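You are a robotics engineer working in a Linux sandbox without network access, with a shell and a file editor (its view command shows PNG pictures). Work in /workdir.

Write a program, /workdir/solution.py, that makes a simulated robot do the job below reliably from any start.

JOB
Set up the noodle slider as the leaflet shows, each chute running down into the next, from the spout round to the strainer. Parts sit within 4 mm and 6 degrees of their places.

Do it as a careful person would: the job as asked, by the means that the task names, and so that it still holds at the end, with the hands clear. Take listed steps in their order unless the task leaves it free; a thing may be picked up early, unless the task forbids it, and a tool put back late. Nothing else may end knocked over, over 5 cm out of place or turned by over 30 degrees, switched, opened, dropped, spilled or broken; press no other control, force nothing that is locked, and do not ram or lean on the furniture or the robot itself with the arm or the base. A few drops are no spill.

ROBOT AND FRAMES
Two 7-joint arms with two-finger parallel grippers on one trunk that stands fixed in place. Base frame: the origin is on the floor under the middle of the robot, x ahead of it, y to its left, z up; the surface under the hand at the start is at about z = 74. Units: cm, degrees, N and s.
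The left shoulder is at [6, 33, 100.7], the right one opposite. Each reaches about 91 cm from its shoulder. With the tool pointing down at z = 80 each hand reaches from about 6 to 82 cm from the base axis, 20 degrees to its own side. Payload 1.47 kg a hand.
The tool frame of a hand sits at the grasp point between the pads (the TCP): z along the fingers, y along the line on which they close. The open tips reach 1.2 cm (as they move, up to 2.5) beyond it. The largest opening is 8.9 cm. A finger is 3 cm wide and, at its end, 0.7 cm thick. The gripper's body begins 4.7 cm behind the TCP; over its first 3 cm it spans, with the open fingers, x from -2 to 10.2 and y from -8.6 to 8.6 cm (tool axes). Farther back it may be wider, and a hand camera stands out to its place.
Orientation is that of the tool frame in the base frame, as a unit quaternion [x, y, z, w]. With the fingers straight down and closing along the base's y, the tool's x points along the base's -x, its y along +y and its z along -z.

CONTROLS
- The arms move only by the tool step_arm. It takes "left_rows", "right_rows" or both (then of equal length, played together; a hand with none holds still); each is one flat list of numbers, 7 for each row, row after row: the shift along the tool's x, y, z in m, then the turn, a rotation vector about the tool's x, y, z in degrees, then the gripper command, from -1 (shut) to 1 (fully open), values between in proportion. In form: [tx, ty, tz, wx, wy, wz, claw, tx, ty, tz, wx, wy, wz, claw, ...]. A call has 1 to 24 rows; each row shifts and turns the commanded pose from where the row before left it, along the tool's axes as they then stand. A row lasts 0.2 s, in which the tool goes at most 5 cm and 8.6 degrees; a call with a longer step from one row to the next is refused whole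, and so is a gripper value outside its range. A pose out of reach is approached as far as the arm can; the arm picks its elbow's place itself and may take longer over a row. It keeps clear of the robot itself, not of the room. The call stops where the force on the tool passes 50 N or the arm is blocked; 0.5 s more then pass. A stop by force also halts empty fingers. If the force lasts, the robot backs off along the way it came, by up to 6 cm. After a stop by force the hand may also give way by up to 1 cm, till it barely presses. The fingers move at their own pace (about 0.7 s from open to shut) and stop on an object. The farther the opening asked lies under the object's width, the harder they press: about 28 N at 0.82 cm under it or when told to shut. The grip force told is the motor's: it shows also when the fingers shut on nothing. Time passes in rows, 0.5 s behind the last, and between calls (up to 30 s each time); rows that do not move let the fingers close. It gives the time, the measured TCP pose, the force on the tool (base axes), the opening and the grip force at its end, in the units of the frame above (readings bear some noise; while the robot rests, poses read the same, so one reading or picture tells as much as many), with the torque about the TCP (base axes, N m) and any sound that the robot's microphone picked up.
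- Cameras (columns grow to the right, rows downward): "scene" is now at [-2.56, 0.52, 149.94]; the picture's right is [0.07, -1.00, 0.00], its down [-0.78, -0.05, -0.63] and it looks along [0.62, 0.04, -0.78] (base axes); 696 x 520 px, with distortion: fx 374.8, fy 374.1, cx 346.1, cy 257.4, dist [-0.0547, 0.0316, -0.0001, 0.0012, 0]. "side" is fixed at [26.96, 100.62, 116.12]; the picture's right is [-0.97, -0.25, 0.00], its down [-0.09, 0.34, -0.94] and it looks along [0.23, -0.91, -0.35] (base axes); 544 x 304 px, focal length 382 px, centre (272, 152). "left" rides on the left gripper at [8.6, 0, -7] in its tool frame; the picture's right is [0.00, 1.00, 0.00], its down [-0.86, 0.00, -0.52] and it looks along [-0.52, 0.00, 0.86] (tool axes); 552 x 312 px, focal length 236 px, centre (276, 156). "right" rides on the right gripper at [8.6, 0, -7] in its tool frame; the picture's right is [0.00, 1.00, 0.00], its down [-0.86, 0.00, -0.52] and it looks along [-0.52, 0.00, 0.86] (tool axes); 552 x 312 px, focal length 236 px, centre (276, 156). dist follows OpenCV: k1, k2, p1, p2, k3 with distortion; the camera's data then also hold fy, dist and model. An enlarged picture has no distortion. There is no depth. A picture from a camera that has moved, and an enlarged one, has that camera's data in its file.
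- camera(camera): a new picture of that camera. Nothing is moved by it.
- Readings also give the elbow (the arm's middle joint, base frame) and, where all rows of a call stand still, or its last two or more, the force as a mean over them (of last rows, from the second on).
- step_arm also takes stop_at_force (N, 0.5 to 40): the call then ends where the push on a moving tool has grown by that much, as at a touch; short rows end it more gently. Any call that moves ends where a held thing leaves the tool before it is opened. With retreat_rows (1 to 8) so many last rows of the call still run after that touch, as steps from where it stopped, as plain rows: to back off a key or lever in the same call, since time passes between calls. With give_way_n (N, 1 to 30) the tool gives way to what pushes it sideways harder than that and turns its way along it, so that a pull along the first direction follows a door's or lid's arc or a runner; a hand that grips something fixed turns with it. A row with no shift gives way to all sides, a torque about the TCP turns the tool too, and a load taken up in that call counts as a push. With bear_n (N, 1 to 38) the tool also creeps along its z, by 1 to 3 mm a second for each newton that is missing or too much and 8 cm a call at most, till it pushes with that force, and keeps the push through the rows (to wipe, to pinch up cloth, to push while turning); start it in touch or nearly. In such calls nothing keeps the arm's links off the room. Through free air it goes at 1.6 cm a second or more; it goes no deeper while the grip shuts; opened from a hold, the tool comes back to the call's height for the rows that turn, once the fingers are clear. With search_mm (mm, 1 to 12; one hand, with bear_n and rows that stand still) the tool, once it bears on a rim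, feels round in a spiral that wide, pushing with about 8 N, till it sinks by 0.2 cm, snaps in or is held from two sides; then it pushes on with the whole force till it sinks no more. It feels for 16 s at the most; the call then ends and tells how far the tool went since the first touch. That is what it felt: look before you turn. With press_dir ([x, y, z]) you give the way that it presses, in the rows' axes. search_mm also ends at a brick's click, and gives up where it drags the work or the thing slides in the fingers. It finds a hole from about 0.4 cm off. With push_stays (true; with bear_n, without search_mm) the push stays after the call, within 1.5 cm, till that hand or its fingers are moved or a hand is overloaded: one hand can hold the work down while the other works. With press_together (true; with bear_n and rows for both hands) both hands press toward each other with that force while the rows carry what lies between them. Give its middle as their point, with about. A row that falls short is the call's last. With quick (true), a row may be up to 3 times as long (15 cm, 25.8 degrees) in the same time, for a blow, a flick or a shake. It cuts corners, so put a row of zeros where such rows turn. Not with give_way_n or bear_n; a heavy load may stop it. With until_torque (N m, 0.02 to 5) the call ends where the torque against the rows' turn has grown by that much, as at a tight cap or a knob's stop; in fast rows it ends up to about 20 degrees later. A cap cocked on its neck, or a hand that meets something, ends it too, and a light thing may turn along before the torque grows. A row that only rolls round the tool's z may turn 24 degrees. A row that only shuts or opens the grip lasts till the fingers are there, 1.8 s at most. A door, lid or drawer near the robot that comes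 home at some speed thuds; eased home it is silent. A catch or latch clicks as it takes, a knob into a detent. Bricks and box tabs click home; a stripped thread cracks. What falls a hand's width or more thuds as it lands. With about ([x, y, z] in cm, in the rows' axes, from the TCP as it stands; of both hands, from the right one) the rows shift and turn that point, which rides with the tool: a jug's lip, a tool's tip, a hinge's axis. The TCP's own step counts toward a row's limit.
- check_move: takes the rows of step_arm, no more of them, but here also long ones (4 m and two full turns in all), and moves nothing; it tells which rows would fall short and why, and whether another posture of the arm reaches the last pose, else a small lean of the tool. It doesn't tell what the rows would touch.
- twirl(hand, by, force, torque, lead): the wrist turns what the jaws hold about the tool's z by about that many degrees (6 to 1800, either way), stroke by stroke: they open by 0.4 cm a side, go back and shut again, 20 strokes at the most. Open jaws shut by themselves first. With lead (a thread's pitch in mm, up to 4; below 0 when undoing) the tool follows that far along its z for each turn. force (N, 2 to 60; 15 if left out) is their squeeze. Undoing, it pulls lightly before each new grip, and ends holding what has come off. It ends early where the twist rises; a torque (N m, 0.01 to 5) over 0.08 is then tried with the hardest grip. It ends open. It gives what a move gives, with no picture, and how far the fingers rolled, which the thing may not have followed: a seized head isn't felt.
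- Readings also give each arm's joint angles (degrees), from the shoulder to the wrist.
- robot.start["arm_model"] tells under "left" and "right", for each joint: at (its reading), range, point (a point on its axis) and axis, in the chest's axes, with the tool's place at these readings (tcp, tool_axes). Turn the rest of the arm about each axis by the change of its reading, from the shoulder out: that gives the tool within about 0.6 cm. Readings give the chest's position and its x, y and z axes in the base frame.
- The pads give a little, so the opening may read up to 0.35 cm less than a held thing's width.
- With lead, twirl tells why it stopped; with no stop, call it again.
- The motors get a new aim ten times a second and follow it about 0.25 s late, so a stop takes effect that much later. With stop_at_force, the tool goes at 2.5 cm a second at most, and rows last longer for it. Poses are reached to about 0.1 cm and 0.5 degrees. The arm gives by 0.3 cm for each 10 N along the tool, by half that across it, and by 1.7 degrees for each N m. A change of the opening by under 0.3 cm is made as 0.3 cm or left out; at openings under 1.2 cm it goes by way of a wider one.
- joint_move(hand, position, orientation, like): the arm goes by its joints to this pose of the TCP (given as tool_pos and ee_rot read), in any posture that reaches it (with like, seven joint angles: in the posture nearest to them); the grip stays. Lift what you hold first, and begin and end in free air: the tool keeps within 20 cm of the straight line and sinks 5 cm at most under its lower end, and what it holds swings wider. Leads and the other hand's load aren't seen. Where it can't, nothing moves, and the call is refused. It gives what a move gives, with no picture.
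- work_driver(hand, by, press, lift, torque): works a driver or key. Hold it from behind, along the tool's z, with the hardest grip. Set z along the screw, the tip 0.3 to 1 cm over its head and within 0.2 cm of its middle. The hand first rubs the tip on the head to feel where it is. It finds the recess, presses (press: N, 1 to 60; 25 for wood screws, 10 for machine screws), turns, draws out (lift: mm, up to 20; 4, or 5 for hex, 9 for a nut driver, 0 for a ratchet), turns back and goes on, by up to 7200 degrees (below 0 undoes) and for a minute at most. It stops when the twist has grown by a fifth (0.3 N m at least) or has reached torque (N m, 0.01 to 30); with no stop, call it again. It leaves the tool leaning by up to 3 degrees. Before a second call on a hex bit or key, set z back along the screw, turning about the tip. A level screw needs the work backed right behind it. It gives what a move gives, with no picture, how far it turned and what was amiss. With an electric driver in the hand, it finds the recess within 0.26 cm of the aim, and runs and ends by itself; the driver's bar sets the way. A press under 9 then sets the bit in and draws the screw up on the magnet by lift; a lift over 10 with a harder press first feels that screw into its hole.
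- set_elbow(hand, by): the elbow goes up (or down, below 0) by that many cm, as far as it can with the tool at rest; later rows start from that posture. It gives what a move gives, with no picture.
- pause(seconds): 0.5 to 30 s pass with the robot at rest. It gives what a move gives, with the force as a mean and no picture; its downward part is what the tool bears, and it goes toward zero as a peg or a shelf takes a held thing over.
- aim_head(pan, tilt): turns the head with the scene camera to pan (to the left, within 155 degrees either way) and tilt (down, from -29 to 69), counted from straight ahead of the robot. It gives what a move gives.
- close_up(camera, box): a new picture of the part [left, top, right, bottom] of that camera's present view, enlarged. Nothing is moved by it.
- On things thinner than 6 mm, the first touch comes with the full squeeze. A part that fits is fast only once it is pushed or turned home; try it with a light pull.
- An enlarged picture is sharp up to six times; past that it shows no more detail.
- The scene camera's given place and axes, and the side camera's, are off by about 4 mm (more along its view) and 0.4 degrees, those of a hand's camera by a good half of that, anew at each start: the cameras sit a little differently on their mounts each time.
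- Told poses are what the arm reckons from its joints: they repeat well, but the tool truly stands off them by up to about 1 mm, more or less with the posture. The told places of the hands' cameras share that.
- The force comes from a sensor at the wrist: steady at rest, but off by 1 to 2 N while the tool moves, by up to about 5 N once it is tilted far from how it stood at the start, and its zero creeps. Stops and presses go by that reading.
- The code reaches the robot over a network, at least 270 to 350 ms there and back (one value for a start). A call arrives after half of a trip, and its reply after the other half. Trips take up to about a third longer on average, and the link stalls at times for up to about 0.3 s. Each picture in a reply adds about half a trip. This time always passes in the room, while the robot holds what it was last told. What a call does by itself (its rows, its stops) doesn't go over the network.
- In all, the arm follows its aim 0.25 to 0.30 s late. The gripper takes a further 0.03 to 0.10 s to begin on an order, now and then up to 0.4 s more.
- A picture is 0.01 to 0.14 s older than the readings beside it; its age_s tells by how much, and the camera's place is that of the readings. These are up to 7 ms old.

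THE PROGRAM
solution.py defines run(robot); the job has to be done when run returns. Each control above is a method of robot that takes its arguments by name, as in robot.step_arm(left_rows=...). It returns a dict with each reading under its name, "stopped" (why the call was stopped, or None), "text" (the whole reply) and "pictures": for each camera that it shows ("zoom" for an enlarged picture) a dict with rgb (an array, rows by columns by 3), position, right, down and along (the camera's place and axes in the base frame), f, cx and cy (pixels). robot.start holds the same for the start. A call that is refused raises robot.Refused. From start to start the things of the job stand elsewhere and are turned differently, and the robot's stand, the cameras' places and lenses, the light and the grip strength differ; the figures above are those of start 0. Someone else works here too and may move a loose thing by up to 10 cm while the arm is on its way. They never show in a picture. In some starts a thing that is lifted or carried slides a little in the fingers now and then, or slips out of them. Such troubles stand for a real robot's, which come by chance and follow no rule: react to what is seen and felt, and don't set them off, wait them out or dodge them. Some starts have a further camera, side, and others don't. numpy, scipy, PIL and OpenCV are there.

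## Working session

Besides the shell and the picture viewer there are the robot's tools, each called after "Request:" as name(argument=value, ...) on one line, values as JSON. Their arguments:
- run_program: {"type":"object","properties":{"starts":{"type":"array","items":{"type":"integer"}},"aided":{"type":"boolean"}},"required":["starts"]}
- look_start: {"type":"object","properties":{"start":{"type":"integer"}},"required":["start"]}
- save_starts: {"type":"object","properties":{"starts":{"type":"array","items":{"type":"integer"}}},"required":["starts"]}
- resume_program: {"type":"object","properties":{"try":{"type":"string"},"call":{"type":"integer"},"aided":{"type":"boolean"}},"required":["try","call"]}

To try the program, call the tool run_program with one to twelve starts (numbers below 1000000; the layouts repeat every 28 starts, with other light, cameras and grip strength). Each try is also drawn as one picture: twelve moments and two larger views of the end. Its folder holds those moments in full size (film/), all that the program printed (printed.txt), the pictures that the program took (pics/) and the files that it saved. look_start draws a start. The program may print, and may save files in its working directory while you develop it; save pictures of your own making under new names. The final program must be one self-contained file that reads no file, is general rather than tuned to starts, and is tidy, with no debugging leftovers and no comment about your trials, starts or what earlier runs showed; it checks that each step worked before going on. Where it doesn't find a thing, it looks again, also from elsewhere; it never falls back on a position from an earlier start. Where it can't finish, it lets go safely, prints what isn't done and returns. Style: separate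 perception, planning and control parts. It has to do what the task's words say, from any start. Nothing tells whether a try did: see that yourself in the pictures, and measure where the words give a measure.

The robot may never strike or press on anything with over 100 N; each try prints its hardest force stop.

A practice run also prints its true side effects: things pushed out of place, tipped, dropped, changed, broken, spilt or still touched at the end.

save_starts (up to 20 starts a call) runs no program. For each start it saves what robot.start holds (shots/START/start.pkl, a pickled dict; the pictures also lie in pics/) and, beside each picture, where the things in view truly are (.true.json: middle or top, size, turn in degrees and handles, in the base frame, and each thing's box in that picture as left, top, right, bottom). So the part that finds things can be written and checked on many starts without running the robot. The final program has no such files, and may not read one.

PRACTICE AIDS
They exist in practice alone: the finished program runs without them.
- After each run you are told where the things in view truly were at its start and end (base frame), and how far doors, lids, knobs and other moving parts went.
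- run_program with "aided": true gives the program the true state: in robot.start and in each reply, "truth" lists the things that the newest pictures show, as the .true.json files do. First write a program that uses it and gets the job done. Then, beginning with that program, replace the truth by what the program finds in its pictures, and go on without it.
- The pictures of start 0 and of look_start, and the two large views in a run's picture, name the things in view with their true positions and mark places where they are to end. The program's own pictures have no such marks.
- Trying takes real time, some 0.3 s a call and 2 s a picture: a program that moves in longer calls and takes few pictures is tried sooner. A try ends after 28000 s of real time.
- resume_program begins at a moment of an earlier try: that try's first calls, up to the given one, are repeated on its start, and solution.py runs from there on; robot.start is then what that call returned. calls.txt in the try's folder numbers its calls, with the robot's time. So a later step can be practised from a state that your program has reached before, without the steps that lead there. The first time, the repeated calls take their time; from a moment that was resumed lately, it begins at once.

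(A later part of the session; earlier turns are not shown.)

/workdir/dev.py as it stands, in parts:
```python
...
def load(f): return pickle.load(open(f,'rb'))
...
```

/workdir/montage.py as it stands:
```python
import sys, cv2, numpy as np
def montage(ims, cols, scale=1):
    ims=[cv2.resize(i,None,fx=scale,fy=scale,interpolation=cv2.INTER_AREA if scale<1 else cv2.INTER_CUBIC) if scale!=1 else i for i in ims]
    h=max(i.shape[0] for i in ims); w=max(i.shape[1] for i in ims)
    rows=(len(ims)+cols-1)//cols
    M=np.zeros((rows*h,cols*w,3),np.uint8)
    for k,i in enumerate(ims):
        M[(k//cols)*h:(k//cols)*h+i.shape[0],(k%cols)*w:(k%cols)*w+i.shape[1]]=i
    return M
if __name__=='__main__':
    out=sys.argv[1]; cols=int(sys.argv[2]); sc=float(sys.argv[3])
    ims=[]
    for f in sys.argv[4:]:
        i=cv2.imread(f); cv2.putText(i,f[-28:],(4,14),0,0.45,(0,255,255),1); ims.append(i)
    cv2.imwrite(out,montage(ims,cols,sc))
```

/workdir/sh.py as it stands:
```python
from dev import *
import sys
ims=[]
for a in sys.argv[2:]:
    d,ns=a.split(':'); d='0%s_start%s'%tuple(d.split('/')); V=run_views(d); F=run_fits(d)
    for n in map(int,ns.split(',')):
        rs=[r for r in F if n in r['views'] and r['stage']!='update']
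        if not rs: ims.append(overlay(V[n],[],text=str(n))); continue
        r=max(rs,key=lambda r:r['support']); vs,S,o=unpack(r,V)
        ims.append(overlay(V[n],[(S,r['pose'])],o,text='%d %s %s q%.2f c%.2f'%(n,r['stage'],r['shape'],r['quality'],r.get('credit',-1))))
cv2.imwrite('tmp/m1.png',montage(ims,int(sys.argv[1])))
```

```bash
cd /workdir && cut -c1-200 runs/024_start4/detail.txt | awk '/== chute on the tallest/{f=1} f{print}' | grep -v "opening\|survey.*lost \[\] changed \[\]" | head -100
```

```text
== chute on the tallest pillar call 437 t 1434.6
   seat v [169, 170] q 0.51 f 0.52 s 0.22 c -1.00 d[-0.03 -0.   -0.13] r[ 0.  -0.1 -0.2]
   measure v [171, 172] q 0.99 f 0.95 s 0.67 c 0.99 d[-0.02 -0.07  0.  ] r[ 0.4 -0.   0.1]
   plan right cost 0.1 gap 1.80 w 4.20 slant 0 set by right J [-10  -1  22 138   1  43 -77] model J7 -77 elbow off 0
   measure v [173, 174] q 0.98 f 0.90 s 0.61 c 0.98 d[-0.02 -0.02 -0.01] r[ 0.1 -0.  -0.1]
   set in at [44.49  7.9  92.56] call 453
   hold v [175, 176] q 0.87 f 0.80 s 0.56 c 0.87 d[-0.01  0.14 -0.09] r[-0.2 -0.2 -0.2]
   stop at call 456 stopped in row 5 (right hand): the held thing left the tool; the commanded pose is now the measured one
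   !! call 456 the chute slipped out of the fingers
   survey v 177 lost ['chute'] changed []
   traces of chute [[39.3, -20.3, 76.7], [39.9, -20.1, 76.0]]
   elbow by 3.5 J [  4 -40  16 158  18  41 -14] model J7 -1 elbow off 6
   locate v [185, 186, 187] ('chute', 39.7, -20.6, 75.7, 107, 76)
     last fit v [185, 186, 187] q 0.98 f 0.92 s 0.62 c 0.98 d[ 0.  0. -0.] r[-0.  0. -0.]
== chute on the tallest pillar call 479 t 1516.6
   seat v [188, 189] q 0.47 f 0.47 s 0.20 c -1.00 d[ 0.1   0.17 -0.14] r[ 0.  -0.1 -0.1]
   elbow by 9.9 J [-171   39  149  120  -19   95  -18] model J7 -40 elbow off 14
   measure v [190, 191] q 0.93 f 0.88 s 0.43 c 0.93 d[0.05 0.02 0.21] r[ 0.6 -2.6 -0. ]
   plan right cost 1.4 gap 0.97 w 2.38 slant 11 set by left J [  0   7  19 129   0  56   2] model J7 -0 elbow off 1
   measure v [192, 193] q 0.93 f 0.90 s 0.40 c 0.93 d[ 0.    0.01 -0.03] r[-0.2  0.4  0. ]
   HANDOVER call 495
   hold v [194, 195] q 0.85 f 0.73 s 0.37 c 0.85 d[ 0.02  0.03 -0.1 ] r[-0.1  0.2 -0.2]
   meeting [ 48.   -32.    83.99] cost 3.7 slants 45 45 lean 0
   hold v [196, 197] q 0.58 f 0.40 s 0.24 c 0.58 d[0.01 0.01 0.01] r[-0.1 -0.   0.2]
   measure v [198, 199] q 0.84 f 0.54 s 0.50 c 0.84 d[ 0.13  0.01 -0.01] r[-1.  -0.9  0.8]
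   plan left cost 0.2 gap 1.64 w 4.20 slant 46 set by left J [-108  -38  151   92   82   41   -6] model J7 -2 elbow off 6
   measure v [200, 201] q 0.97 f 0.86 s 0.59 c 0.97 d[-0.07  0.02  0.06] r[ 0.5  0.9 -0.6]
   left at J [-26  14  -4 118  39  78  40] model J7 41 elbow off 0
   set in at [44.57  8.06 92.42] call 515
   hold v [202, 203] q 0.87 f 0.73 s 0.53 c 0.87 d[-0.01  0.    0.02] r[0.2 0.  0. ]
   hold v [204, 205] q 0.80 f 0.68 s 0.47 c 0.80 d[-0.01  0.01 -0.  ] r[ 0.2 -0.   0. ]
   poke True 0.00 [ 0.1  -0.12  0.05] <1.5 [-0.01  0.02 -0.03] -0.4 -0.1 0.0 -0.3 -0.2 -0.1 -0.2 2.9 7.2 11.0 4.0
   hold v [206, 207] q 0.78 f 0.69 s 0.46 c 0.78 d[0.   0.01 0.01] r[ 0.2 -0.  -0. ]
   left at J [-75  11 113 109 -10  75  41] model J7 33 elbow off 5
   measure v [208, 209] q 0.75 f 0.30 s 0.42 c 0.60 d[ 0.12 -0.   -0.03] r[-0.3 -1.3  0. ]
   SITS True [ 0.06  0.01 -0.03] [-0.3 -1.3  0. ]
   elbow by 14.9 J [-171   39  149  119  -19   95  -18] model J7 -40 elbow off 13
== riser pipe call 547 t 1642.6
   seat v [214, 215] q 0.84 f 0.64 s 0.38 c -1.00 d[ 0.1   0.09 -0.04] r[-0.  -0.  -0.1]
   measure v [216, 217] q 0.97 f 0.82 s 0.65 c 0.97 d[-0.02 -0.04  0.14] r[ 0.1 -0.1  1.6]
   plan left cost 0.0 gap 1.80 w 1.90 slant 0 set by left J [-144  -25  116   92   23   77 -100] model J7 -85 elbow off 9
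   measure v [218, 219] q 0.92 f 0.76 s 0.37 c 0.92 d[-0.02  0.04 -0.08] r[0. 0. 0.]
   set in at [39.15 15.73 78.62] call 561
   hold v [220, 221] q 0.79 f 0.56 s 0.34 c 0.79 d[-0.06 -0.09  0.02] r[-0.4  0.5  0.1]
   hold v [222, 223] q 0.84 f 0.79 s 0.40 c 0.84 d[0.05 0.02 0.02] r[ 0.1 -0.1  0. ]
   poke False 1.51 [ 0.04 -0.    2.06] <1.4 [ 0.07 -0.04 -0.01] 0.0 1.2 6.2 0.2
   hold v [224, 225] q 0.80 f 0.75 s 0.39 c 0.80 d[0.05 0.01 0.02] r[ 0.1 -0.2  0.1]
   poke True 0.00 [ 0.1  -0.1   0.12] <1.1 [0.06 0.05 0.05] -0.2 -0.1 0.0 0.3 0.1 -0.2 0.3 3.9 9.3 12.7 3.6
   hold v [226, 227] q 0.82 f 0.78 s 0.38 c 0.82 d[-0.13  0.09 -0.  ] r[ 0.3  0.4 -0.2]
   left at J [-110   26  146  124  -15   78  -26] model J7 -40 elbow off 8
   measure v [228, 229] q 1.00 f 0.99 s 0.67 c 1.00 d[0.06 0.02 0.18] r[ 0.1 -0.   0. ]
   SITS True [0.05 0.01 0.18] [ 0.1 -0.   0. ]
   elbow by 7.2 J [-173   38  150  119  -18   95  -19] model J7 -40 elbow off 13
== spout call 610 t 1736.3
   seat v [234, 235] q 0.90 f 0.80 s 0.53 c -1.00 d[-0.18 -0.12 -0.04] r[-0.1  0.  -0.7]
   measure v [236, 237] q 0.99 f 0.99 s 0.77 c 0.99 d[-0.18 -0.29  0.11] r[0.2 0.1 0.3]
   plan right cost 1.1 gap 1.00 w 2.22 slant 0 set by right J [ 40  44  43  87 -33  62   6] model J7 -13 elbow off 9
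   measure v [238, 239] q 0.99 f 0.98 s 0.65 c 0.99 d[-0.01 -0.01  0.08] r[ 0.1 -0.  -0.1]
   set in at [39.02 15.57 98.07] call 625
   hold v [240, 241] q 0.88 f 0.69 s 0.46 c 0.88 d[ 0.01  0.11 -0.1 ] r[0.1 0.4 0.3]
   stop at call 628 stopped in row 11 (right hand): the held thing left the tool; the commanded pose is now the measured one
   !! call 628 the spout slipped out of the fingers
   survey v 242 lost ['spout'] changed []
   traces of spout [[29.2, 8.9, 75.6], [79.0, 79.3, 79.6]]
   elbow by 2.5 J [-122   45  168  163  -15   41   11] model J7 1 elbow off 5
   locate v [250, 251, 252] ('spout', 29.3, 9.2, 74.9, 48, 96)
     last fit v [250, 251, 252] q 0.99 f 0.98 s 0.68 c 0.99 d[ 0.    0.   -0.02] r[-0.2 -0.3  0. ]
   elbow by 20.7 J [-169   40  148  119  -20   96  -17] model J7 -40 elbow off 14
== spout call 653 t 1824.3
   elbow by 9.8 J [-156   40  168  144   29   69  -86] model J7 -93 elbow off 5
   seat v [253, 254] q 0.96 f 0.95 s 0.58 c -1.00 d[ 0.11  0.11 -0.15] r[-0.1  0.   0.7]
   elbow by 6.2 J [-169   40  148  119  -20   96  -17] model J7 -40 elbow off 14
   measure v [255, 256] q 0.95 f 0.85 s 0.59 c 0.95 d[-0.24 -0.15 -0.08] r[ 0.6 -0.1 -0.5]
   plan right cost 3.9 gap 0.39 w 1.42 slant 13 set by left J [-44 -16 108 138  18  27   3] model J7 26 elbow off 8
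   measure v [257, 258] q 0.92 f 0.86 s 0.47 c 0.92 d[ 0.   -0.02  0.08] r[ 0.3  0.1 -0.1]
   HANDOVER call 672
   hold v [259, 260] q 0.84 f 0.78 s 0.43 c 0.84 d[0.15 0.11 0.1 ] r[ 0.7  1.3 -0.8]
   meeting [41.   32.   83.99] cost 7.7 slants 47 47 lean 24
   elbow by 4.3 J [-99 -43 160  90 -53  19 -30] model J7 -23 elbow off 4
   hold v [261, 262] q 0.79 f 0.60 s 0.53 c 0.79 d[ 0.02 -0.   -0.03] r[-0.1 -0.2  0. ]
   measure v [263, 264] q 0.97 f 0.97 s 0.60 c 0.97 d[-0.06 -0.02 -0.15] r[-0.3  0.2  0.9]
   plan left cost 1.9 gap 0.41 w 2.22 slant 47 set by left J [-156  -40  134   85   33  115   75] model J7 91 elbow off 9
   measure v [265, 266] q 0.94 f 0.87 s 0.50 c 0.94 d[ 0.01 -0.03 -0.  ] r[ 0.5  0.2 -0.7]
   left at J [-87 -32 151 101 -49  20 -32] model J7 -23 elbow off 6
   !! call 692 the right arm stopped: it fell short
   !! call 694 the right arm stopped: it fell short
   PUT DOWN call 694
   hold v [267, 268] q 0.92 f 0.90 s 0.51 c 0.92 d[ 0.04  0.01 -0.09] r[0.6 0.2 0.6]
   set in at [37.38 33.38 73.99] call 697
   hold v [269, 270] q 0.93 f 0.91 s 0.51 c 0.93 d[ 0.  0. -0.] r[ 0.  -0.1  0. ]
   !! call 700 the left arm stopped: it fell short
   set in at [37.38 38.62 73.99] call 700
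   hold v [271, 272] q 0.92 f 0.90 s 0.55 c 0.92 d[-0.01  0.01 -0.  ] r[ 0.1  0.1 -0.1]
   !! call 703 the left arm stopped: it fell short
   feel True d[0.  0.  3.6] r[0. 0. 0.] F [16.5, -4.6, 4.2] M [0.42, 1.84, 0.38]
   !! call 706 the left arm stopped: it fell short
   elbow by 3.2 J [-160   28  166  146  -12   63   62] model J7 56 elbow off 4
   elbow by 9.2 J [-171   40  150  120  -19   96  -16] model J7 -39 elbow off 14
   elbow by 11.2 J [-169   40  148  119  -20   96  -17] model J7 -39 elbow off 14
   review lost spout v [274, 275, 276] q 0.06 f 0.05 s 0.01 c 0.00 d[-0.21  0.1  -0.  ] r[ 0.  -0.  -0.1]
```

```bash
cd /workdir && grep -l "50 N" runs/02[34]*/detail.txt; ls runs/024_start4/film; sed -n '1044,1068p' runs/024_start4/calls.txt | cut -c1-220; cut -c1-200 runs/024_start4/detail.txt | awk '/call 706/{f=1} f{print}' | grep -v "opening\|survey.*lost \[\] changed \[\]" | sed -n 5,60p
```

```text
runs/023_start4/detail.txt
00_0s.png
01_62s.png
02_144s.png
03_222s.png
04_341s.png
05_522s.png
06_763s.png
07_952s.png
08_1179s.png
09_1451s.png
10_1890s.png
11_2228s.png
1044 1899.7 s close_up
1045 1900.2 s close_up
1046 1901.5 s step_arm
1047 1903.1 s step_arm
1048 1904.5 s step_arm
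1049 1907.4 s step_arm
1050 1908.8 s step_arm
1051 1910.2 s step_arm
1052 1911.4 s step_arm
1053 1913.7 s step_arm
1054 1914.0 s close_up
1055 1914.5 s close_up
1056 1915.5 s close_up
1057 1915.9 s close_up
1058 1920.8 s step_arm
1059 1921.2 s close_up
1060 1921.6 s close_up
1061 1924.5 s step_arm
1062 1925.6 s step_arm
1063 1928.2 s step_arm
1064 1931.0 s step_arm
1065 1932.5 s step_arm
1066 1934.5 s step_arm
1067 1936.0 s set_elbow
1068 1939.5 s step_arm
   review lost spout v [274, 275, 276] q 0.06 f 0.05 s 0.01 c 0.00 d[-0.21  0.1  -0.  ] r[ 0.  -0.  -0.1]
   survey v 273 lost ['spout'] changed []
   traces of spout [[79.1, 79.6, 79.8], [32.5, 36.3, 79.4]]
   elbow by 3.6 J [-126   42  152  148  -26   78  -47] model J7 -65 elbow off 11
   elbow by 5.6 J [-173   67  169  165  -15   61   13] model J7 0 elbow off 7
   elbow by 8.1 J [-171   47  144  148  -17   74   90] model J7 65 elbow off 15
   locate v [281, 282, 283] LOST
     last fit v [281, 282, 283] q 0.21 f 0.04 s 0.12 c 0.07 d[-0.03  0.11 -0.16] r[-1.4  1.   0.1]
   elbow by 10.1 J [-141   22  160  134  -16   70  -64] model J7 -71 elbow off 4
   elbow by 3.9 J [-168   43  166  152  -14   49   11] model J7 -1 elbow off 6
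   elbow by 3.4 J [-160   28  141  135   -9   68   87] model J7 71 elbow off 9
   locate v [284, 285, 286] LOST
     last fit v [284, 285, 286] q 0.09 f 0.05 s 0.04 c 0.09 d[0.26 0.13 0.02] r[ 1.2  5.4 -3.7]
   elbow by 11.2 J [-158   38  164  159   10   45  -58] model J7 -69 elbow off 5
   locate v [287, 288, 289] ('spout', 34.3, 37.9, 74.9, 46, 95)
     last fit v [287, 288, 289] q 0.99 f 0.97 s 0.72 c 0.99 d[-0.01  0.01  0.01] r[ 0.5  0.3 -0.2]
   elbow by 8.4 J [-171   39  149  119  -19   95  -17] model J7 -39 elbow off 14
== spout call 759 t 2056.1
   seat v [290, 291] q 0.95 f 0.87 s 0.60 c -1.00 d[-0.09 -0.11  0.22] r[ 0.1 -0.  -0.2]
   elbow by 8.7 J [-173   38  150  119  -18   95  -19] model J7 -40 elbow off 13
   measure v [292, 293] q 0.98 f 0.97 s 0.61 c 0.98 d[-0.14 -0.12 -0.12] r[ 0.8  1.3 -0.4]
   plan left cost 3.1 gap 0.25 w 1.42 slant 18 set by right J [-142   10  123  145    4   54   24] model J7 17 elbow off 4
   stop at call 772 stopped in row 15 (left hand): the force on the tool changed by as much as was asked; the commanded pose now l
   feel True d[0.02 0.02 0.04] r[ 0.  -0.   0.1] F [-0.9, 0.9, 1.2] M [-0.09, -0.17, 0.05]
   HANDOVER call 775
   hold v [294, 295] q 0.88 f 0.82 s 0.47 c 0.88 d[0.05 0.04 0.21] r[-0.2  0.2 -1.2]
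   meeting [ 48.   -32.    83.99] cost 6.5 slants 50 50 lean 0
   hold v [296, 297] q 0.87 f 0.76 s 0.48 c 0.87 d[ 0.   -0.02 -0.  ] r[-0.4 -0.   0. ]
   measure v [298, 299] q 0.99 f 0.93 s 0.63 c 0.99 d[0.15 0.08 0.05] r[-0.   0.4  0.8]
   plan right cost 0.4 gap 1.51 w 2.22 slant 50 set by right J [-155  -21  119  123   53   91  104] model J7 113 elbow off 8
   measure v [300, 301] q 0.99 f 0.98 s 0.49 c 0.99 d[0.11 0.04 0.04] r[ 0.3 -0.3  0.2]
   left at J [-108  -39  148   90   87   46  -11] model J7 -8 elbow off 6
   elbow by 9.1 J [-170   39  149  119  -19   96  -18] model J7 -40 elbow off 14
   set in at [39.04 15.57 98.15] call 796
   hold v [302, 303] q 0.75 f 0.57 s 0.33 c 0.75 d[-0.03  0.1  -0.12] r[-0.4 -0.3  0.4]
   hold v [304, 305] q 0.86 f 0.57 s 0.39 c 0.86 d[-0.04  0.02  0.04] r[-0.5  0.7 -0.4]
   poke True 0.00 [ 0.06  0.12 -0.2 ] <1.5 [ 0.03  0.06 -0.  ] 0.1 0.0 0.1 0.1 0.2 0.1 0.0 0.0 2.8 6.0 8.5 4.5
   hold v [306, 307] q 0.82 f 0.50 s 0.37 c 0.82 d[ 0.   -0.01 -0.01] r[-0.  -0.  -0.1]
   left at J [-99 -20 146  77  13  83 -42] model J7 -36 elbow off 4
   measure v [308, 309] q 0.97 f 0.89 s 0.56 c 0.97 d[-0.47 -0.16 -0.19] r[-0.3 -1.9 -0.2]
   SITS True [ 0.13 -0.15 -0.17] [-0.3 -0.1 -0.1]
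   elbow by 9.4 J [-174   38  150  120  -18   94  -20] model J7 -40 elbow off 13
```

View /workdir/runs/024_start4/film/10_1890s.png

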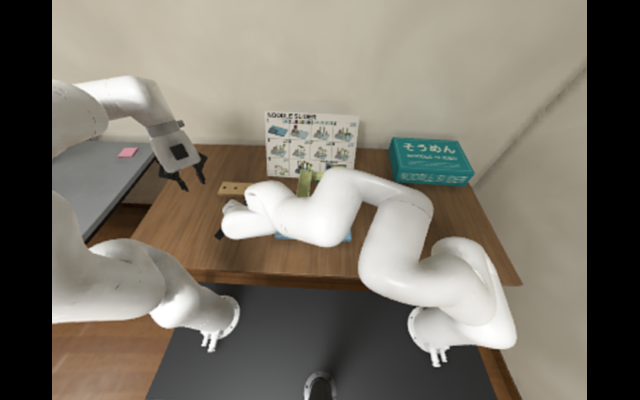

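```bash
cd /workdir && python sh.py 3 24/4:265,267,269,271 >/dev/null; cat > tmp/q.py <<'EOF'
from dev import *
import json
print(json.dumps({k:v for k,v in load('shots/0/start.pkl')['arm_model']['right'].items()},default=str)[:1500])
EOF
./py tmp/q.py; grep -h "left at\|plan " runs/023*/detail.txt | grep -o "J \[[^]]*\]" | tr -d 'J[]' | awk '{a=$3<0?-$3:$3; if(a>90)n++; t++} END{print n,t}'
```

```text
{"at": [80.05, -7.06, -34.99, 107.51, -4.12, 78.33, -133.98], "range": [[-175.0, 175.0], [-116.0, 118.0], [-175.0, 175.0], [-3.0, 181.0], [-175.0, 175.0], [-95.0, 178.0], [-175.0, 175.0]], "point": [[6.0, -33.0, 0.0], [6.0, -33.0, 0.0], [5.38, -36.55, 29.08], [9.08, -32.86, 29.61], [33.82, -7.95, 30.24], [33.82, -7.95, 30.24], [39.09, -2.48, 20.53]], "axis": [[0.0, 0.0, 1.0], [-0.9849, 0.1729, 0.0], [-0.0212, -0.1211, 0.9924], [-0.7086, 0.7021, 0.0705], [0.679, 0.7056, -0.2026], [-0.7205, 0.6934, 0.0002], [-0.0004, -0.0002, -1.0]], "slides": [false, false, false, false, false, false, false], "tcp": [39.09, -2.48, 5.55], "tool_axes": [[-1.0, -0.0013, 0.0004], [-0.0013, 1.0, -0.0002], [-0.0004, -0.0002, -1.0]]}
18 242
```

```bash
cd /workdir && ls && wc -l src/*.py && cat src/00_head.py src/10_geometry.py src/20_models.py src/25_parts.py
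```

```text
build.sh
dbg_a.py
debug_tail.py
detail.txt
dev.py
dev_fit.py
dev_models.py
e1.py
e2.py
e3.py
e4.py
ed.py
errs.py
exp1.py
exp2.py
exp3.py
lib0.py
lib1.py
montage.py
npk.py
pics
pokes.py
py
rect.py
runs
sh.py
shapefit.py
shots
show.py
slips.py
solution.py
src
start0
t1.py
t10.py
t2.py
t3.py
t4.py
t5.py
t6.py
t7.py
t8.py
t9.py
tmp
tr.py
    20 src/00_head.py
   176 src/10_geometry.py
   137 src/20_models.py
   173 src/25_parts.py
   345 src/30_perception.py
   143 src/35_eyes.py
   175 src/38_scene.py
   419 src/40_planning.py
   170 src/50_control.py
   362 src/60_job.py
  2120 total
"""Sets up the noodle slider as its leaflet shows.

Sections: geometry, part models, perception, planning, control, the job.
Lengths are in cm, angles in degrees, poses are 4 x 4 matrices in the base frame.
"""
import heapq
import itertools
from collections import Counter
from contextlib import suppress
from dataclasses import dataclass, field
from functools import cache, cached_property
from operator import attrgetter, itemgetter

import cv2
import numpy as np
from scipy.linalg import eigvalsh
from scipy.ndimage import gaussian_filter1d
from scipy.optimize import least_squares
from scipy.spatial.transform import Rotation


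# ------------------------------------------------------------------ geometry

X, Y, Z = np.eye(3)


def unit(v):
    v = np.asarray(v, float)
    return v / np.maximum(np.linalg.norm(v, axis=-1, keepdims=True), 1e-12)


def make_pose(position=(0, 0, 0), rotation=None):
    pose = np.eye(4)
    pose[:3, 3] = position
    if rotation is not None:
        pose[:3, :3] = rotation
    return pose


def shift(x=0.0, y=0.0, z=0.0):
    return make_pose((x, y, z))


def turn(axis, degrees=1.0):
    """The pose that turns by the rotation vector axis * degrees."""
    return make_pose(rotation=cv2.Rodrigues(np.radians(degrees) * np.asarray(axis, float))[0])


def invert(pose):
    return make_pose(-pose[:3, :3].T @ pose[:3, 3], pose[:3, :3].T)


def apply(pose, points):
    return np.asarray(points, float) @ pose[:3, :3].T + pose[:3, 3]


def rotation_vector(pose):
    return np.degrees(Rotation.from_matrix(pose[:3, :3]).as_rotvec())


def angle_between(a, b):
    cosine = (np.sum(a[:3, :3] * b[:3, :3]) - 1) / 2
    return np.degrees(np.arccos(np.clip(cosine, -1, 1)))


def distance_between(a, b):
    return np.linalg.norm(a[:3, 3] - b[:3, 3])


def heading(vector):
    return np.degrees(np.arctan2(vector[1], vector[0]))


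def tilt_of(pose):
    return np.degrees(np.arccos(np.clip(pose[2, 2], -1, 1)))


def wrap(degrees, period=360.0):
    return (degrees + period / 2) % period - period / 2


def nudged(pose, change, pivot=(0, 0, 0)):
    """The pose shifted by change[:3] and turned by change[3:] about its own point pivot."""
    centre = apply(pose, pivot)
    return shift(*(centre + change[:3])) @ turn(change[3:]) @ shift(*-centre) @ pose


class Shape:
    """A triangle mesh with a colour on each face, made of closed pieces."""

    def __init__(self, pieces):
        corners, faces, colours, self.hulls = [], [], [], []
        for piece_corners, piece_faces, piece_colours in pieces:
            faces.append(piece_faces + sum(map(len, corners)))
            corners.append(piece_corners)
            colours += piece_colours
            self.hulls.append(piece_corners)
        self.corners, self.faces = np.vstack(corners), np.vstack(faces)
        self.colours = np.array(colours)
        a, b, c = self.corners[self.faces].transpose(1, 0, 2)
        self.normals = unit(np.cross(b - a, c - a))
        self.offsets = np.sum(self.normals * a, axis=1)
        self.low, self.high = self.corners.min(0), self.corners.max(0)
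        self.centre = (self.low + self.high) / 2
        self.radius = np.linalg.norm(self.corners - self.centre, axis=1).max()
        self._find_edges()

    def _find_edges(self):
        owner = {(f[i], f[(i + 1) % 3]): k for k, f in enumerate(self.faces.tolist()) for i in range(3)}
        table = np.array([(a, b, k, owner[b, a]) for (a, b), k in owner.items() if a < b])
        bend = np.sum(self.normals[table[:, 2]] * self.normals[table[:, 3]], axis=1)
        painted = self.colours[table[:, 2]] != self.colours[table[:, 3]]
        keep = (bend < 0.9995) | painted
        self.edges, self.edge_faces = table[keep, :2], table[keep, 2:]
        self.creases = ((bend < 0.75) | painted)[keep]

    @cached_property
    def cloud(self):
        """Points all over the surface, closer together on small shapes."""
        spacing = np.clip(self.radius / 22, 0.45, 1.5)
        points = []
        for triangle in self.corners[self.faces]:
            count = int(np.ptp(triangle, axis=0).max() / spacing * 1.5) + 1
            a, b = np.nonzero(np.add.outer(np.arange(count + 1), np.arange(count + 1)) <= count)
            points.append(np.column_stack([a, b, count - a - b]) / count @ triangle)
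        points = np.vstack(points)
        points = points[np.argsort(-points[:, 2], kind="stable")]
        return points[np.unique(np.round(points / spacing), axis=0, return_index=True)[1]]

    @cached_property
    def samples(self):
        """A few points spread evenly over the surface, and the faces that they lie on."""
        triangles, random = self.corners[self.faces], np.random.default_rng(0)
        areas = np.cumsum(np.linalg.norm(np.cross(*(triangles[:, 1:] - triangles[:, :1]).transpose(1, 0, 2)), axis=1))
        faces = np.searchsorted(areas, (np.arange(160) + 0.5) / 160 * areas[-1])
        return np.einsum("nk,nki->ni", random.dirichlet(np.ones(3), len(faces)), triangles[faces]), faces

    def bottom(self, pose):
        return apply(pose, self.corners)[:, 2].min()

    def turned(self, pose, rotation):
        """The pose with the shape turned about its own middle."""
        return pose @ shift(*self.centre) @ rotation @ shift(*-self.centre)

    @cached_property
    def boxes(self):
        return np.array([(hull.min(0), hull.max(0)) for hull in self.hulls])


def loft(rings, colours, closed=False):
    """A piece through a row of convex outlines; colours go by band and by side of the outline."""
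    rings = np.asarray(rings, float)
    count, sides = rings.shape[:2]
    bands = count if closed else count - 1
    paint = np.broadcast_to(colours, (bands, sides))
    faces, face_colours = [], []
    for k, i in itertools.product(range(bands), range(sides)):
        here, there, j = k * sides, (k + 1) % count * sides, (i + 1) % sides
        faces += [(here + i, here + j, there + j), (here + i, there + j, there + i)]
        face_colours += [paint[k, i]] * 2
    if not closed:
        last = (count - 1) * sides
        for i in range(1, sides - 1):
            faces += [(0, i + 1, i), (last, last + i, last + i + 1)]
            face_colours += [paint[0, 0], paint[-1, 0]]
    corners, faces = rings.reshape(-1, 3), np.array(faces)
    if np.linalg.det(corners[faces]).sum() < 0:
        faces = faces[:, ::-1]
    return corners, faces, face_colours


def circle(radius, z, sides=24):
    angles = np.arange(sides) * 2 * np.pi / sides
    return np.column_stack([radius * np.cos(angles), radius * np.sin(angles), np.full(sides, z)])


def rectangle(half_x, half_y, z):
    return np.array([[half_x, half_y, z], [-half_x, half_y, z], [-half_x, -half_y, z], [half_x, -half_y, z]])


def lathe(profile, colours, closed=False):
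    return loft([circle(r, z) for r, z in profile], np.reshape(colours, (-1, 1)), closed)


def squared(profile, colours, closed=False):
    return loft([rectangle(h, h, z) for h, z in profile], np.reshape(colours, (-1, 1)), closed)


def block(low, high, colour):
    (x0, y0, z0), (x1, y1, z1) = low, high
    return loft([[(x1, y1, z), (x0, y1, z), (x0, y0, z), (x1, y0, z)] for z in (z0, z1)], colour)


def moved(piece, pose):
    return apply(pose, piece[0]), piece[1], piece[2]


# --------------------------------------------------------------- part models

WOOD, BEECH, BLUE, GREEN, PALE, RED, YELLOW, GREY, WHITE, DARK, TEAL = range(11)

PEG_LENGTH = 1.3
PEG_HALF = 0.59
HOLE_HALF = 0.625
PLATE_TOP = 2.0
RIM_HEIGHT = 0.75
PILLAR_LENGTHS = (5.6, 10.1, 14.6, 19.1)
RISER_LENGTH = 20.6
PUMP_HEIGHT = 4.0
CHUTE_LEVEL = 3.86
CHUTE_SLOPE = np.degrees(np.arctan(1 / 8))

# Places on the base, in its own frame: x along its long side, the tank towards -x and -y.
CUP_SEAT = shift(-10.6, 5.65, PLATE_TOP)
STRAINER_SEAT = shift(-3.1, -6.35, PLATE_TOP)
PUMP_SEAT = shift(-10.6, -6.35, PLATE_TOP)
HOLDER_HOLES = [shift(x, 0, 2) for x in np.linspace(-10.8, 10.8, 5)]
PILLAR_HOLES = [shift(4.0, 0.65) @ turn(Z, 90 * k) @ shift(1.5, -7.0, PLATE_TOP) for k in range(4)]


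def hole_mark(pose):
    return moved(squared([(HOLE_HALF, 0), (HOLE_HALF, 0.003)], DARK), pose)


def socket(half, height, colour):
    return squared([(HOLE_HALF, 1.4), (HOLE_HALF, 0), (half, 0), (half, height)], colour)


def base_shape():
    floor, top = PLATE_TOP, RIM_HEIGHT
    ring = lathe([(2.6, 0), (2.6, top), (2.3, top), (2.3, 0)], WHITE, closed=True)
    frame = squared([(2.55, 0), (2.55, top), (2.25, top), (2.25, 0)], WHITE, closed=True)
    tank = loft([rectangle(7.8, 3.9, floor), rectangle(7.8, 3.9, 5.2), rectangle(7.5, 3.6, 5.2),
                 rectangle(7.5, 3.6, floor)], BLUE, closed=True)
    return Shape([block((-15, -10.65, 0), (15, 10.65, floor), BLUE), moved(tank, shift(-6.9, -6.35)),
                  moved(ring, CUP_SEAT), moved(ring, STRAINER_SEAT), moved(frame, PUMP_SEAT),
                  *map(hole_mark, PILLAR_HOLES)])


def rod_shape(length, radius, colour, nodes=0):
    """A round rod with a square peg on each end and, as a bamboo pillar, pale nodes."""
    profile, colours = [(radius, PEG_LENGTH)], []
    for k in range(nodes):
        z = PEG_LENGTH + (k + 0.5) * (length - 2 * PEG_LENGTH) / nodes
        profile += [(radius, z - 0.14), (radius + 0.05, z), (radius, z + 0.14)]
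        colours += [colour, PALE, PALE]
    body = lathe(profile + [(radius, length - PEG_LENGTH)], colours + [colour])
    peg = [(PEG_HALF - 0.14, 0), (PEG_HALF, 0.24), (PEG_HALF, PEG_LENGTH)]
    return Shape([body, squared(peg, colour), squared([(h, length - z) for h, z in peg], colour)])


def chute_shape():
    """Its socket stands on the origin; the trough runs down towards +x and is closed at -x."""
    end, inner, outer = 7.7, 1.8, 2.1

    def section(corners):
        return [[(x, r * np.cos(a), CHUTE_LEVEL - x / 8 - 0.975 * r * np.sin(a)) for x, r in corners]
                for a in np.linspace(0, np.pi, 15)]

    trough = loft(section([(-end, inner), (end, inner), (end, outer), (-end, outer)]), [PALE, GREEN, GREEN, GREEN])
    wall = loft(np.swapaxes(section([(-end, inner), (0.3 - end, inner)]), 0, 1), GREEN)
    return Shape([trough, wall, socket(1.19, 1.85, GREEN)])


def spout_shape():
    """Its socket stands on the origin and its nozzle at +x."""
    span, level = 7.6, 3.25
    quarter = np.linspace(0, 90, 5)
    rising = [shift(z=2.2)] + [shift(0.75, 0, level - 0.75) @ turn(Y, a) @ shift(-0.75) for a in quarter]
    falling = [shift(span - 1.1, 0, level - 1.1) @ turn(Y, 90 + a) @ shift(-1.1) for a in quarter]
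    path = rising + falling + [shift(span, 0, 1.2) @ turn(Y, 180)]
    tube = loft([apply(pose, circle(0.71, 0, 16)) for pose in path], WHITE)
    nozzle = moved(lathe([(0.91, 0), (0.91, 1.2)], WHITE), shift(span))
    shape = Shape([tube, nozzle, socket(1.11, 2.2, WHITE)])
    shape.hulls[:1] = [tube[0][:6 * 16], tube[0][5 * 16:7 * 16], tube[0][6 * 16:]]
    return shape


def bowl_shape(height, colour):
    """A cup or strainer: straight up to its waist, flaring from there to the rim, which is eased inside."""
    foot, waist, rim, wall = 2.24, 0.8, 2.8, 0.31
    eased = [(rim - wall + r, height - z) for r, z in ((0.02, 0), (0.005, 0.008), (-0.005, 0.024))]
    return Shape([lathe([(foot, 0), (foot, waist), (rim, height), *eased, (foot - wall, waist), (foot - wall, 0.33)], colour)])


def pump_shape():
    return Shape([squared([(2.2, 0), (2.2, PUMP_HEIGHT), (HOLE_HALF, PUMP_HEIGHT), (HOLE_HALF, 2.6)], GREY)])


def holder_shape():
    return Shape([block((-13, -3.6, 0), (13, 3.6, 2), BEECH), *map(hole_mark, HOLDER_HOLES)])


def leaflet_shape():
    """A card that leans back on its stand; its lower edge lies along x, the stand at +y."""
    return Shape([loft([[(x, 0, 0), (x, 19.3, 0), (x, 14.9, 26.4)] for x in (-21, 21)], WHITE)])


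def carton_shape():
    return Shape([block((-17, -11.5, 0), (17, 11.5, 9.5), TEAL)])


def finger_reach(opening):
    """How far the finger tips lie beyond the TCP; they swing on a parallel linkage."""
    return np.sqrt(5.5 ** 2 - (opening / 2 - 0.9) ** 2) - 3.0


def finger_boxes(opening):
    """The fingers and their links as (low, high) corners in the tool frame."""
    tip, inner = finger_reach(opening), opening / 2
    one = np.array([[(-1.55, inner, tip - 4.0), (1.55, inner + 0.7, tip)],
                    [(-0.8, inner + 0.7, tip - 4.0), (0.8, inner + 1.4, tip - 0.85)],
                    [(-1.3, inner + 0.3, tip - 6.6), (1.3, inner + 2.6, tip - 4.0)],
                    [(-0.7, inner + 2.0, -8.5), (0.7, 5.0 + 0.42 * opening, tip - 5.2)]])
    return np.concatenate([one, np.sort(one * (1, -1, 1), axis=1)])


HAND_BOXES = np.array([[(-2.4, -5.4, -8.0), (2.6, 5.4, -4.5)], [(-3.6, -5.3, -15.0), (3.6, 5.3, -8.0)],
                       [(-5.7, -1.9, -12.2), (-3.0, 1.9, -7.8)], [(-3.8, -5.2, -18.0), (3.8, 5.2, -15.0)],
                       [(7.2, -1.5, -10.0), (11.0, 1.5, -6.0)], [(3.6, -0.7, -13.0), (8.0, 0.7, -8.6)]])


@cache
def finger_shape(opening):
    return Shape([block(low, high, DARK) for low, high in finger_boxes(opening)])


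HAND_SHAPE = Shape([block(low, high, DARK) for low, high in (*HAND_BOXES, [(-5, -5, -30), (5, 5, -18)])])


def hand_bodies(tool, opening):
    return [(finger_shape(round(opening, 1)), tool), (HAND_SHAPE, tool)]



DOWN = make_pose(rotation=np.diag([-1.0, 1.0, -1.0]))
LEANS = (0, 12, -12, 24, -24, 36, -36, 48, -48)


@dataclass(eq=False)
class Grasp:
    pose: np.ndarray      # the tool in the part's frame
    width: float          # of the part between the pads
    cost: float = 0.0
    family: tuple = None  # the same for grasps that differ only by a symmetry of the part


def grasps_at(point, width, depth, headings, period=360, leans=LEANS, cost=0.0):
    """Grasps from above whose finger tips pass the point by depth, leaning about the closing line.
    A lean towards the camera's side costs extra, since the part is then seen edge-on."""
    back = shift(z=depth - finger_reach(width))
    return [Grasp(shift(*point) @ turn(Z, yaw) @ turn(Y, lean) @ DOWN @ back, width,
                  cost + (lean < -15) + (lean < -30), (point, yaw % period, lean)) for yaw in headings for lean in leans]


def pinches_in(frames, width, depth, cost=0.0):
    """Grasps that come down a frame's z and close along its y; the fingers' foremost corner passes its origin by depth."""
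    poses = [(turn(Z, yaw) @ turn(Y, lean) @ DOWN @ shift(z=depth - finger_reach(width) - 1.55 * abs(np.sin(np.radians(lean)))), lean)
             for yaw in (0, 180) for lean in (0, 15, -15, 30, -30)]
    return [Grasp(frame @ pose, width, cost + abs(lean) / 20) for frame in frames for pose, lean in poses]


def frames_round(z, step, roll=0):
    """Frames on the axis of a part that face out to all sides; unrolled, their x lies along the axis."""
    return [shift(z=z) @ turn(Z, yaw) @ turn(Y, 90) @ turn(Z, roll) for yaw in np.arange(0, 360, step)]


@dataclass(eq=False)
class Kind:
    shape: Shape
    turns: int = 1                                    # how often it repeats in a turn about its z
    headings: range = (0,)                            # the turns in which it is searched for
    lookalikes: tuple = (0,)                          # turns about its middle that look much the same
    grasps: list = field(default_factory=list)        # with which it can be mounted
    pinches: list = field(default_factory=list)       # with which it can be picked up however it lies
    marks: list = field(default_factory=list)         # (point, radius): where its pose shows best
    entry: float = PEG_LENGTH                         # how high it is held up where it misses its seat
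    play: float = 0.17                                # how far off it may come down and still go in
    twists: tuple = (0,)                              # the turns in which it is tried on its seat
    credible: float = 0.5                             # the least credit at which it counts as found

    @property
    def lift(self):
        """How high it is carried off its place, and over its seat."""
        return self.entry + 2.5

    def symmetries(self):
        return [turn(Z, 360 * k / self.turns) for k in range(self.turns)]

    def nearest(self, pose, other):
        """Of the poses that are the same as this one by symmetry, the nearest to the other."""
        return min((pose @ symmetry for symmetry in self.symmetries()), key=lambda same: angle_between(same, other))

    def alike(self, pose):
        return [self.shape.turned(pose, turn(Z, angle)) for angle in self.lookalikes]


def rod_kind(length, radius, colour, nodes=0):
    grasps = [grasp for hold, cost in ([(1.3, 0)] if length > 7 else [(1.0, 0), (0.6, 2)]) for grasp in
              grasps_at((0, 0, length - PEG_LENGTH - hold), 2 * radius, hold, np.arange(0, 360, 22.5), 90, cost=cost)]
    end = min(length / 7, 2)
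    pinches = [pinch for z in np.linspace(end, length - end, int(length / 2.2) + 3)
               for pinch in pinches_in(frames_round(z, 7.5), 2 * radius, radius - 0.42, abs(z / length - 0.35) * 4 + 4 * (z > length - 3.9))]
    if length < 7:
        pinches += pinches_in(frames_round(length / 2, 15, 90), length, 0.6, 5)
    marks = [((0, 0, length - 1.5), 2.6), ((0, 0, 1.5), 2.6)] if length > 7 else [((0, 0, length / 2), 3.6)]
    return Kind(rod_shape(length, radius, colour, nodes), 4, (0,), (0, 30, 60), grasps, pinches, marks, twists=(0, 4, -4))


def bowl_kind(height, colour, hold, girth):
    """girth is its width a little over the waist."""
    grasps = grasps_at((0, 0, height), 5.5, hold, range(0, 360, 15), 15)
    from_below = [shift(z=1.3) @ turn(Z, yaw) @ turn(Y, 180) for yaw in range(0, 180, 15)]
    pinches = pinches_in(from_below + frames_round(1.3, 15), girth, 0.9) + pinches_in(frames_round(height / 2, 15, 90), height, -0.8, 3)
    return Kind(bowl_shape(height, colour), 24, (0,), (0,), grasps, pinches, [((0, 0, height / 2), 4.6)], 0.42, 0.1)


def pump_kind():
    ends = [shift(z=2) @ turn(Z, yaw) @ turn(Y, side) for yaw in (0, 90) for side in (0, 180)]
    pinches = pinches_in(ends + frames_round(2, 90), 4.4, -0.2) + pinches_in(frames_round(2, 90, 90), 4.0, -0.2)
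    return Kind(pump_shape(), 4, range(0, 90, 15), (0,), grasps_at((0, 0, PUMP_HEIGHT - 0.8), 4.4, 0.6, range(0, 360, 90), 90),
                pinches, [((0, 0, 2.5), 4.4)], RIM_HEIGHT, 0.08)


def chute_kind():
    """It is picked up across the trough from above, below or an end, by one wall, by its socket or by its closed end."""
    rims = [shift(z=CHUTE_LEVEL) @ turn(Y, CHUTE_SLOPE) @ shift(x) for x in (-5, -2.5, 2.5, 5)]
    walls = [rim @ turn(X, -11 * side) @ shift(y=1.95 * side) for rim in rims for side in (1, -1)]
    pinches = (pinches_in(rims, 4.2, 1.5) + pinches_in([rim @ turn(Y, 180) for rim in rims], 4.14, -0.4, 1.0) +
               pinches_in(walls, 0.33, 0.4, 1.5) + pinches_in(frames_round(-0.55, 90)[1::2], 2.38, 0.1) +
               pinches_in([turn(Z, yaw) @ turn(Y, 180) for yaw in (0, 90)], 2.38, 1.15) +
               pinches_in([rims[0] @ shift(-1.8, 0, -1.02) @ turn(X, side) for side in (90, -90)], 2.05, 0.8, 1.5) +
               pinches_in([rims[k] @ shift(2.7 * end, 0, -0.8) @ turn(Y, 90 * end) for k, end in ((0, -1), (-1, 1))], 4.2, 2.5, 1.0))
    return Kind(chute_shape(), 1, range(0, 360, 15), (0, 180), grasps_at((0, 0, CHUTE_LEVEL), 4.2, 1.6, (0, 180)),
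                pinches, [((-4.2, 0, 3.8), 4.6), ((4.2, 0, 2.8), 4.6)])


def spout_kind():
    """It is picked up by its tube."""
    grasps = grasps_at((0, 0, 1.7), 2.22, 0.9, (0, 180)) + grasps_at((0, 0, 2.2), 2.22, 0.5, (0, 180), leans=(24, -24, 36, -36))
    pinches = pinches_in([shift(4.3, 0, 3.25) @ turn(X, roll) for roll in range(-100, 101, 10)], 1.42, 0.45)
    return Kind(spout_shape(), 1, range(0, 360, 15), (0, 180), grasps, pinches, [((0.6, 0, 2), 3.2), ((6.6, 0, 2), 3.2)])


BASE = Kind(base_shape(), 1, range(0, 360, 10), (0, 180))
HOLDER = Kind(holder_shape(), 2, range(0, 180, 10), credible=0.3)
LEAFLET = Kind(leaflet_shape(), 1, range(-140, -39, 5))
CARTON = Kind(carton_shape(), 2, range(0, 180, 10), credible=0.4)
PILLARS = [rod_kind(length, 1.1, GREEN, k + 1) for k, length in enumerate(PILLAR_LENGTHS)]
RISER = rod_kind(RISER_LENGTH, 0.95, WHITE)
RODS = [*PILLARS, RISER]
CUP, STRAINER = bowl_kind(5.42, RED, 1.6, 4.9), bowl_kind(3.02, YELLOW, 0.75, 5.3)
PUMP, CHUTE, SPOUT = pump_kind(), chute_kind(), spout_kind()


@dataclass(eq=False)
class Thing:
    name: str
    kind: Kind
    pose: np.ndarray = None       # as last seen
    step: "Step" = None           # the step by which it is mounted
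    lost: bool = True
    astray: bool = False          # it is lost and may well have fallen over
    held_by: "Arm" = None

    @property
    def body(self):
        return self.kind.shape, self.pose

    @property
    def centre(self):
        return apply(self.pose, self.kind.shape.centre)

    @property
    def stands(self):
        return not (self.astray or self.held_by) and tilt_of(self.pose) < 3


@dataclass(eq=False)
class Step:
    name: str
    kind: Kind
    seat: np.ndarray              # the part's place on its carrier
    carrier: "Step" = None        # None stands for the base
    sags: tuple = (np.eye(4),)    # how its own weight may tip it in the play of the pegs; best the first way

    @property
    def place(self):
        """The part's place on the base."""
        return self.seat if self.carrier is None else self.carrier.place @ self.seat


def leaflet_steps():
    """Cup, strainer and pump, the pillars, the chutes from the lowest up, the riser, the spout."""
    sunk = shift(z=-PEG_LENGTH)
    pump = Step("pump", PUMP, PUMP_SEAT)
    pillars = [Step(f"{size} pillar", kind, hole @ sunk)
               for size, kind, hole in zip(("shortest", "short", "tall", "tallest"), PILLARS, PILLAR_HOLES)]
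    chutes = [Step(f"chute on the {pillar.name}", CHUTE, shift(z=length) @ sunk @ turn(Z, 180), pillar)
              for pillar, length in zip(pillars, PILLAR_LENGTHS)]
    riser = Step("riser pipe", RISER, shift(z=PUMP_HEIGHT) @ sunk, pump)
    spout = Step("spout", SPOUT, shift(z=RISER_LENGTH) @ sunk, riser,
                 tuple(shift(0.7, y, 0.08) @ turn(Y, 5) @ turn(X, -3 * y) for y in (0, 0.6, -0.6)))
    return [Step("dipping cup", CUP, CUP_SEAT), Step("strainer", STRAINER, STRAINER_SEAT), pump,
            pillars[0], *pillars[:0:-1], *chutes, riser, spout]
```

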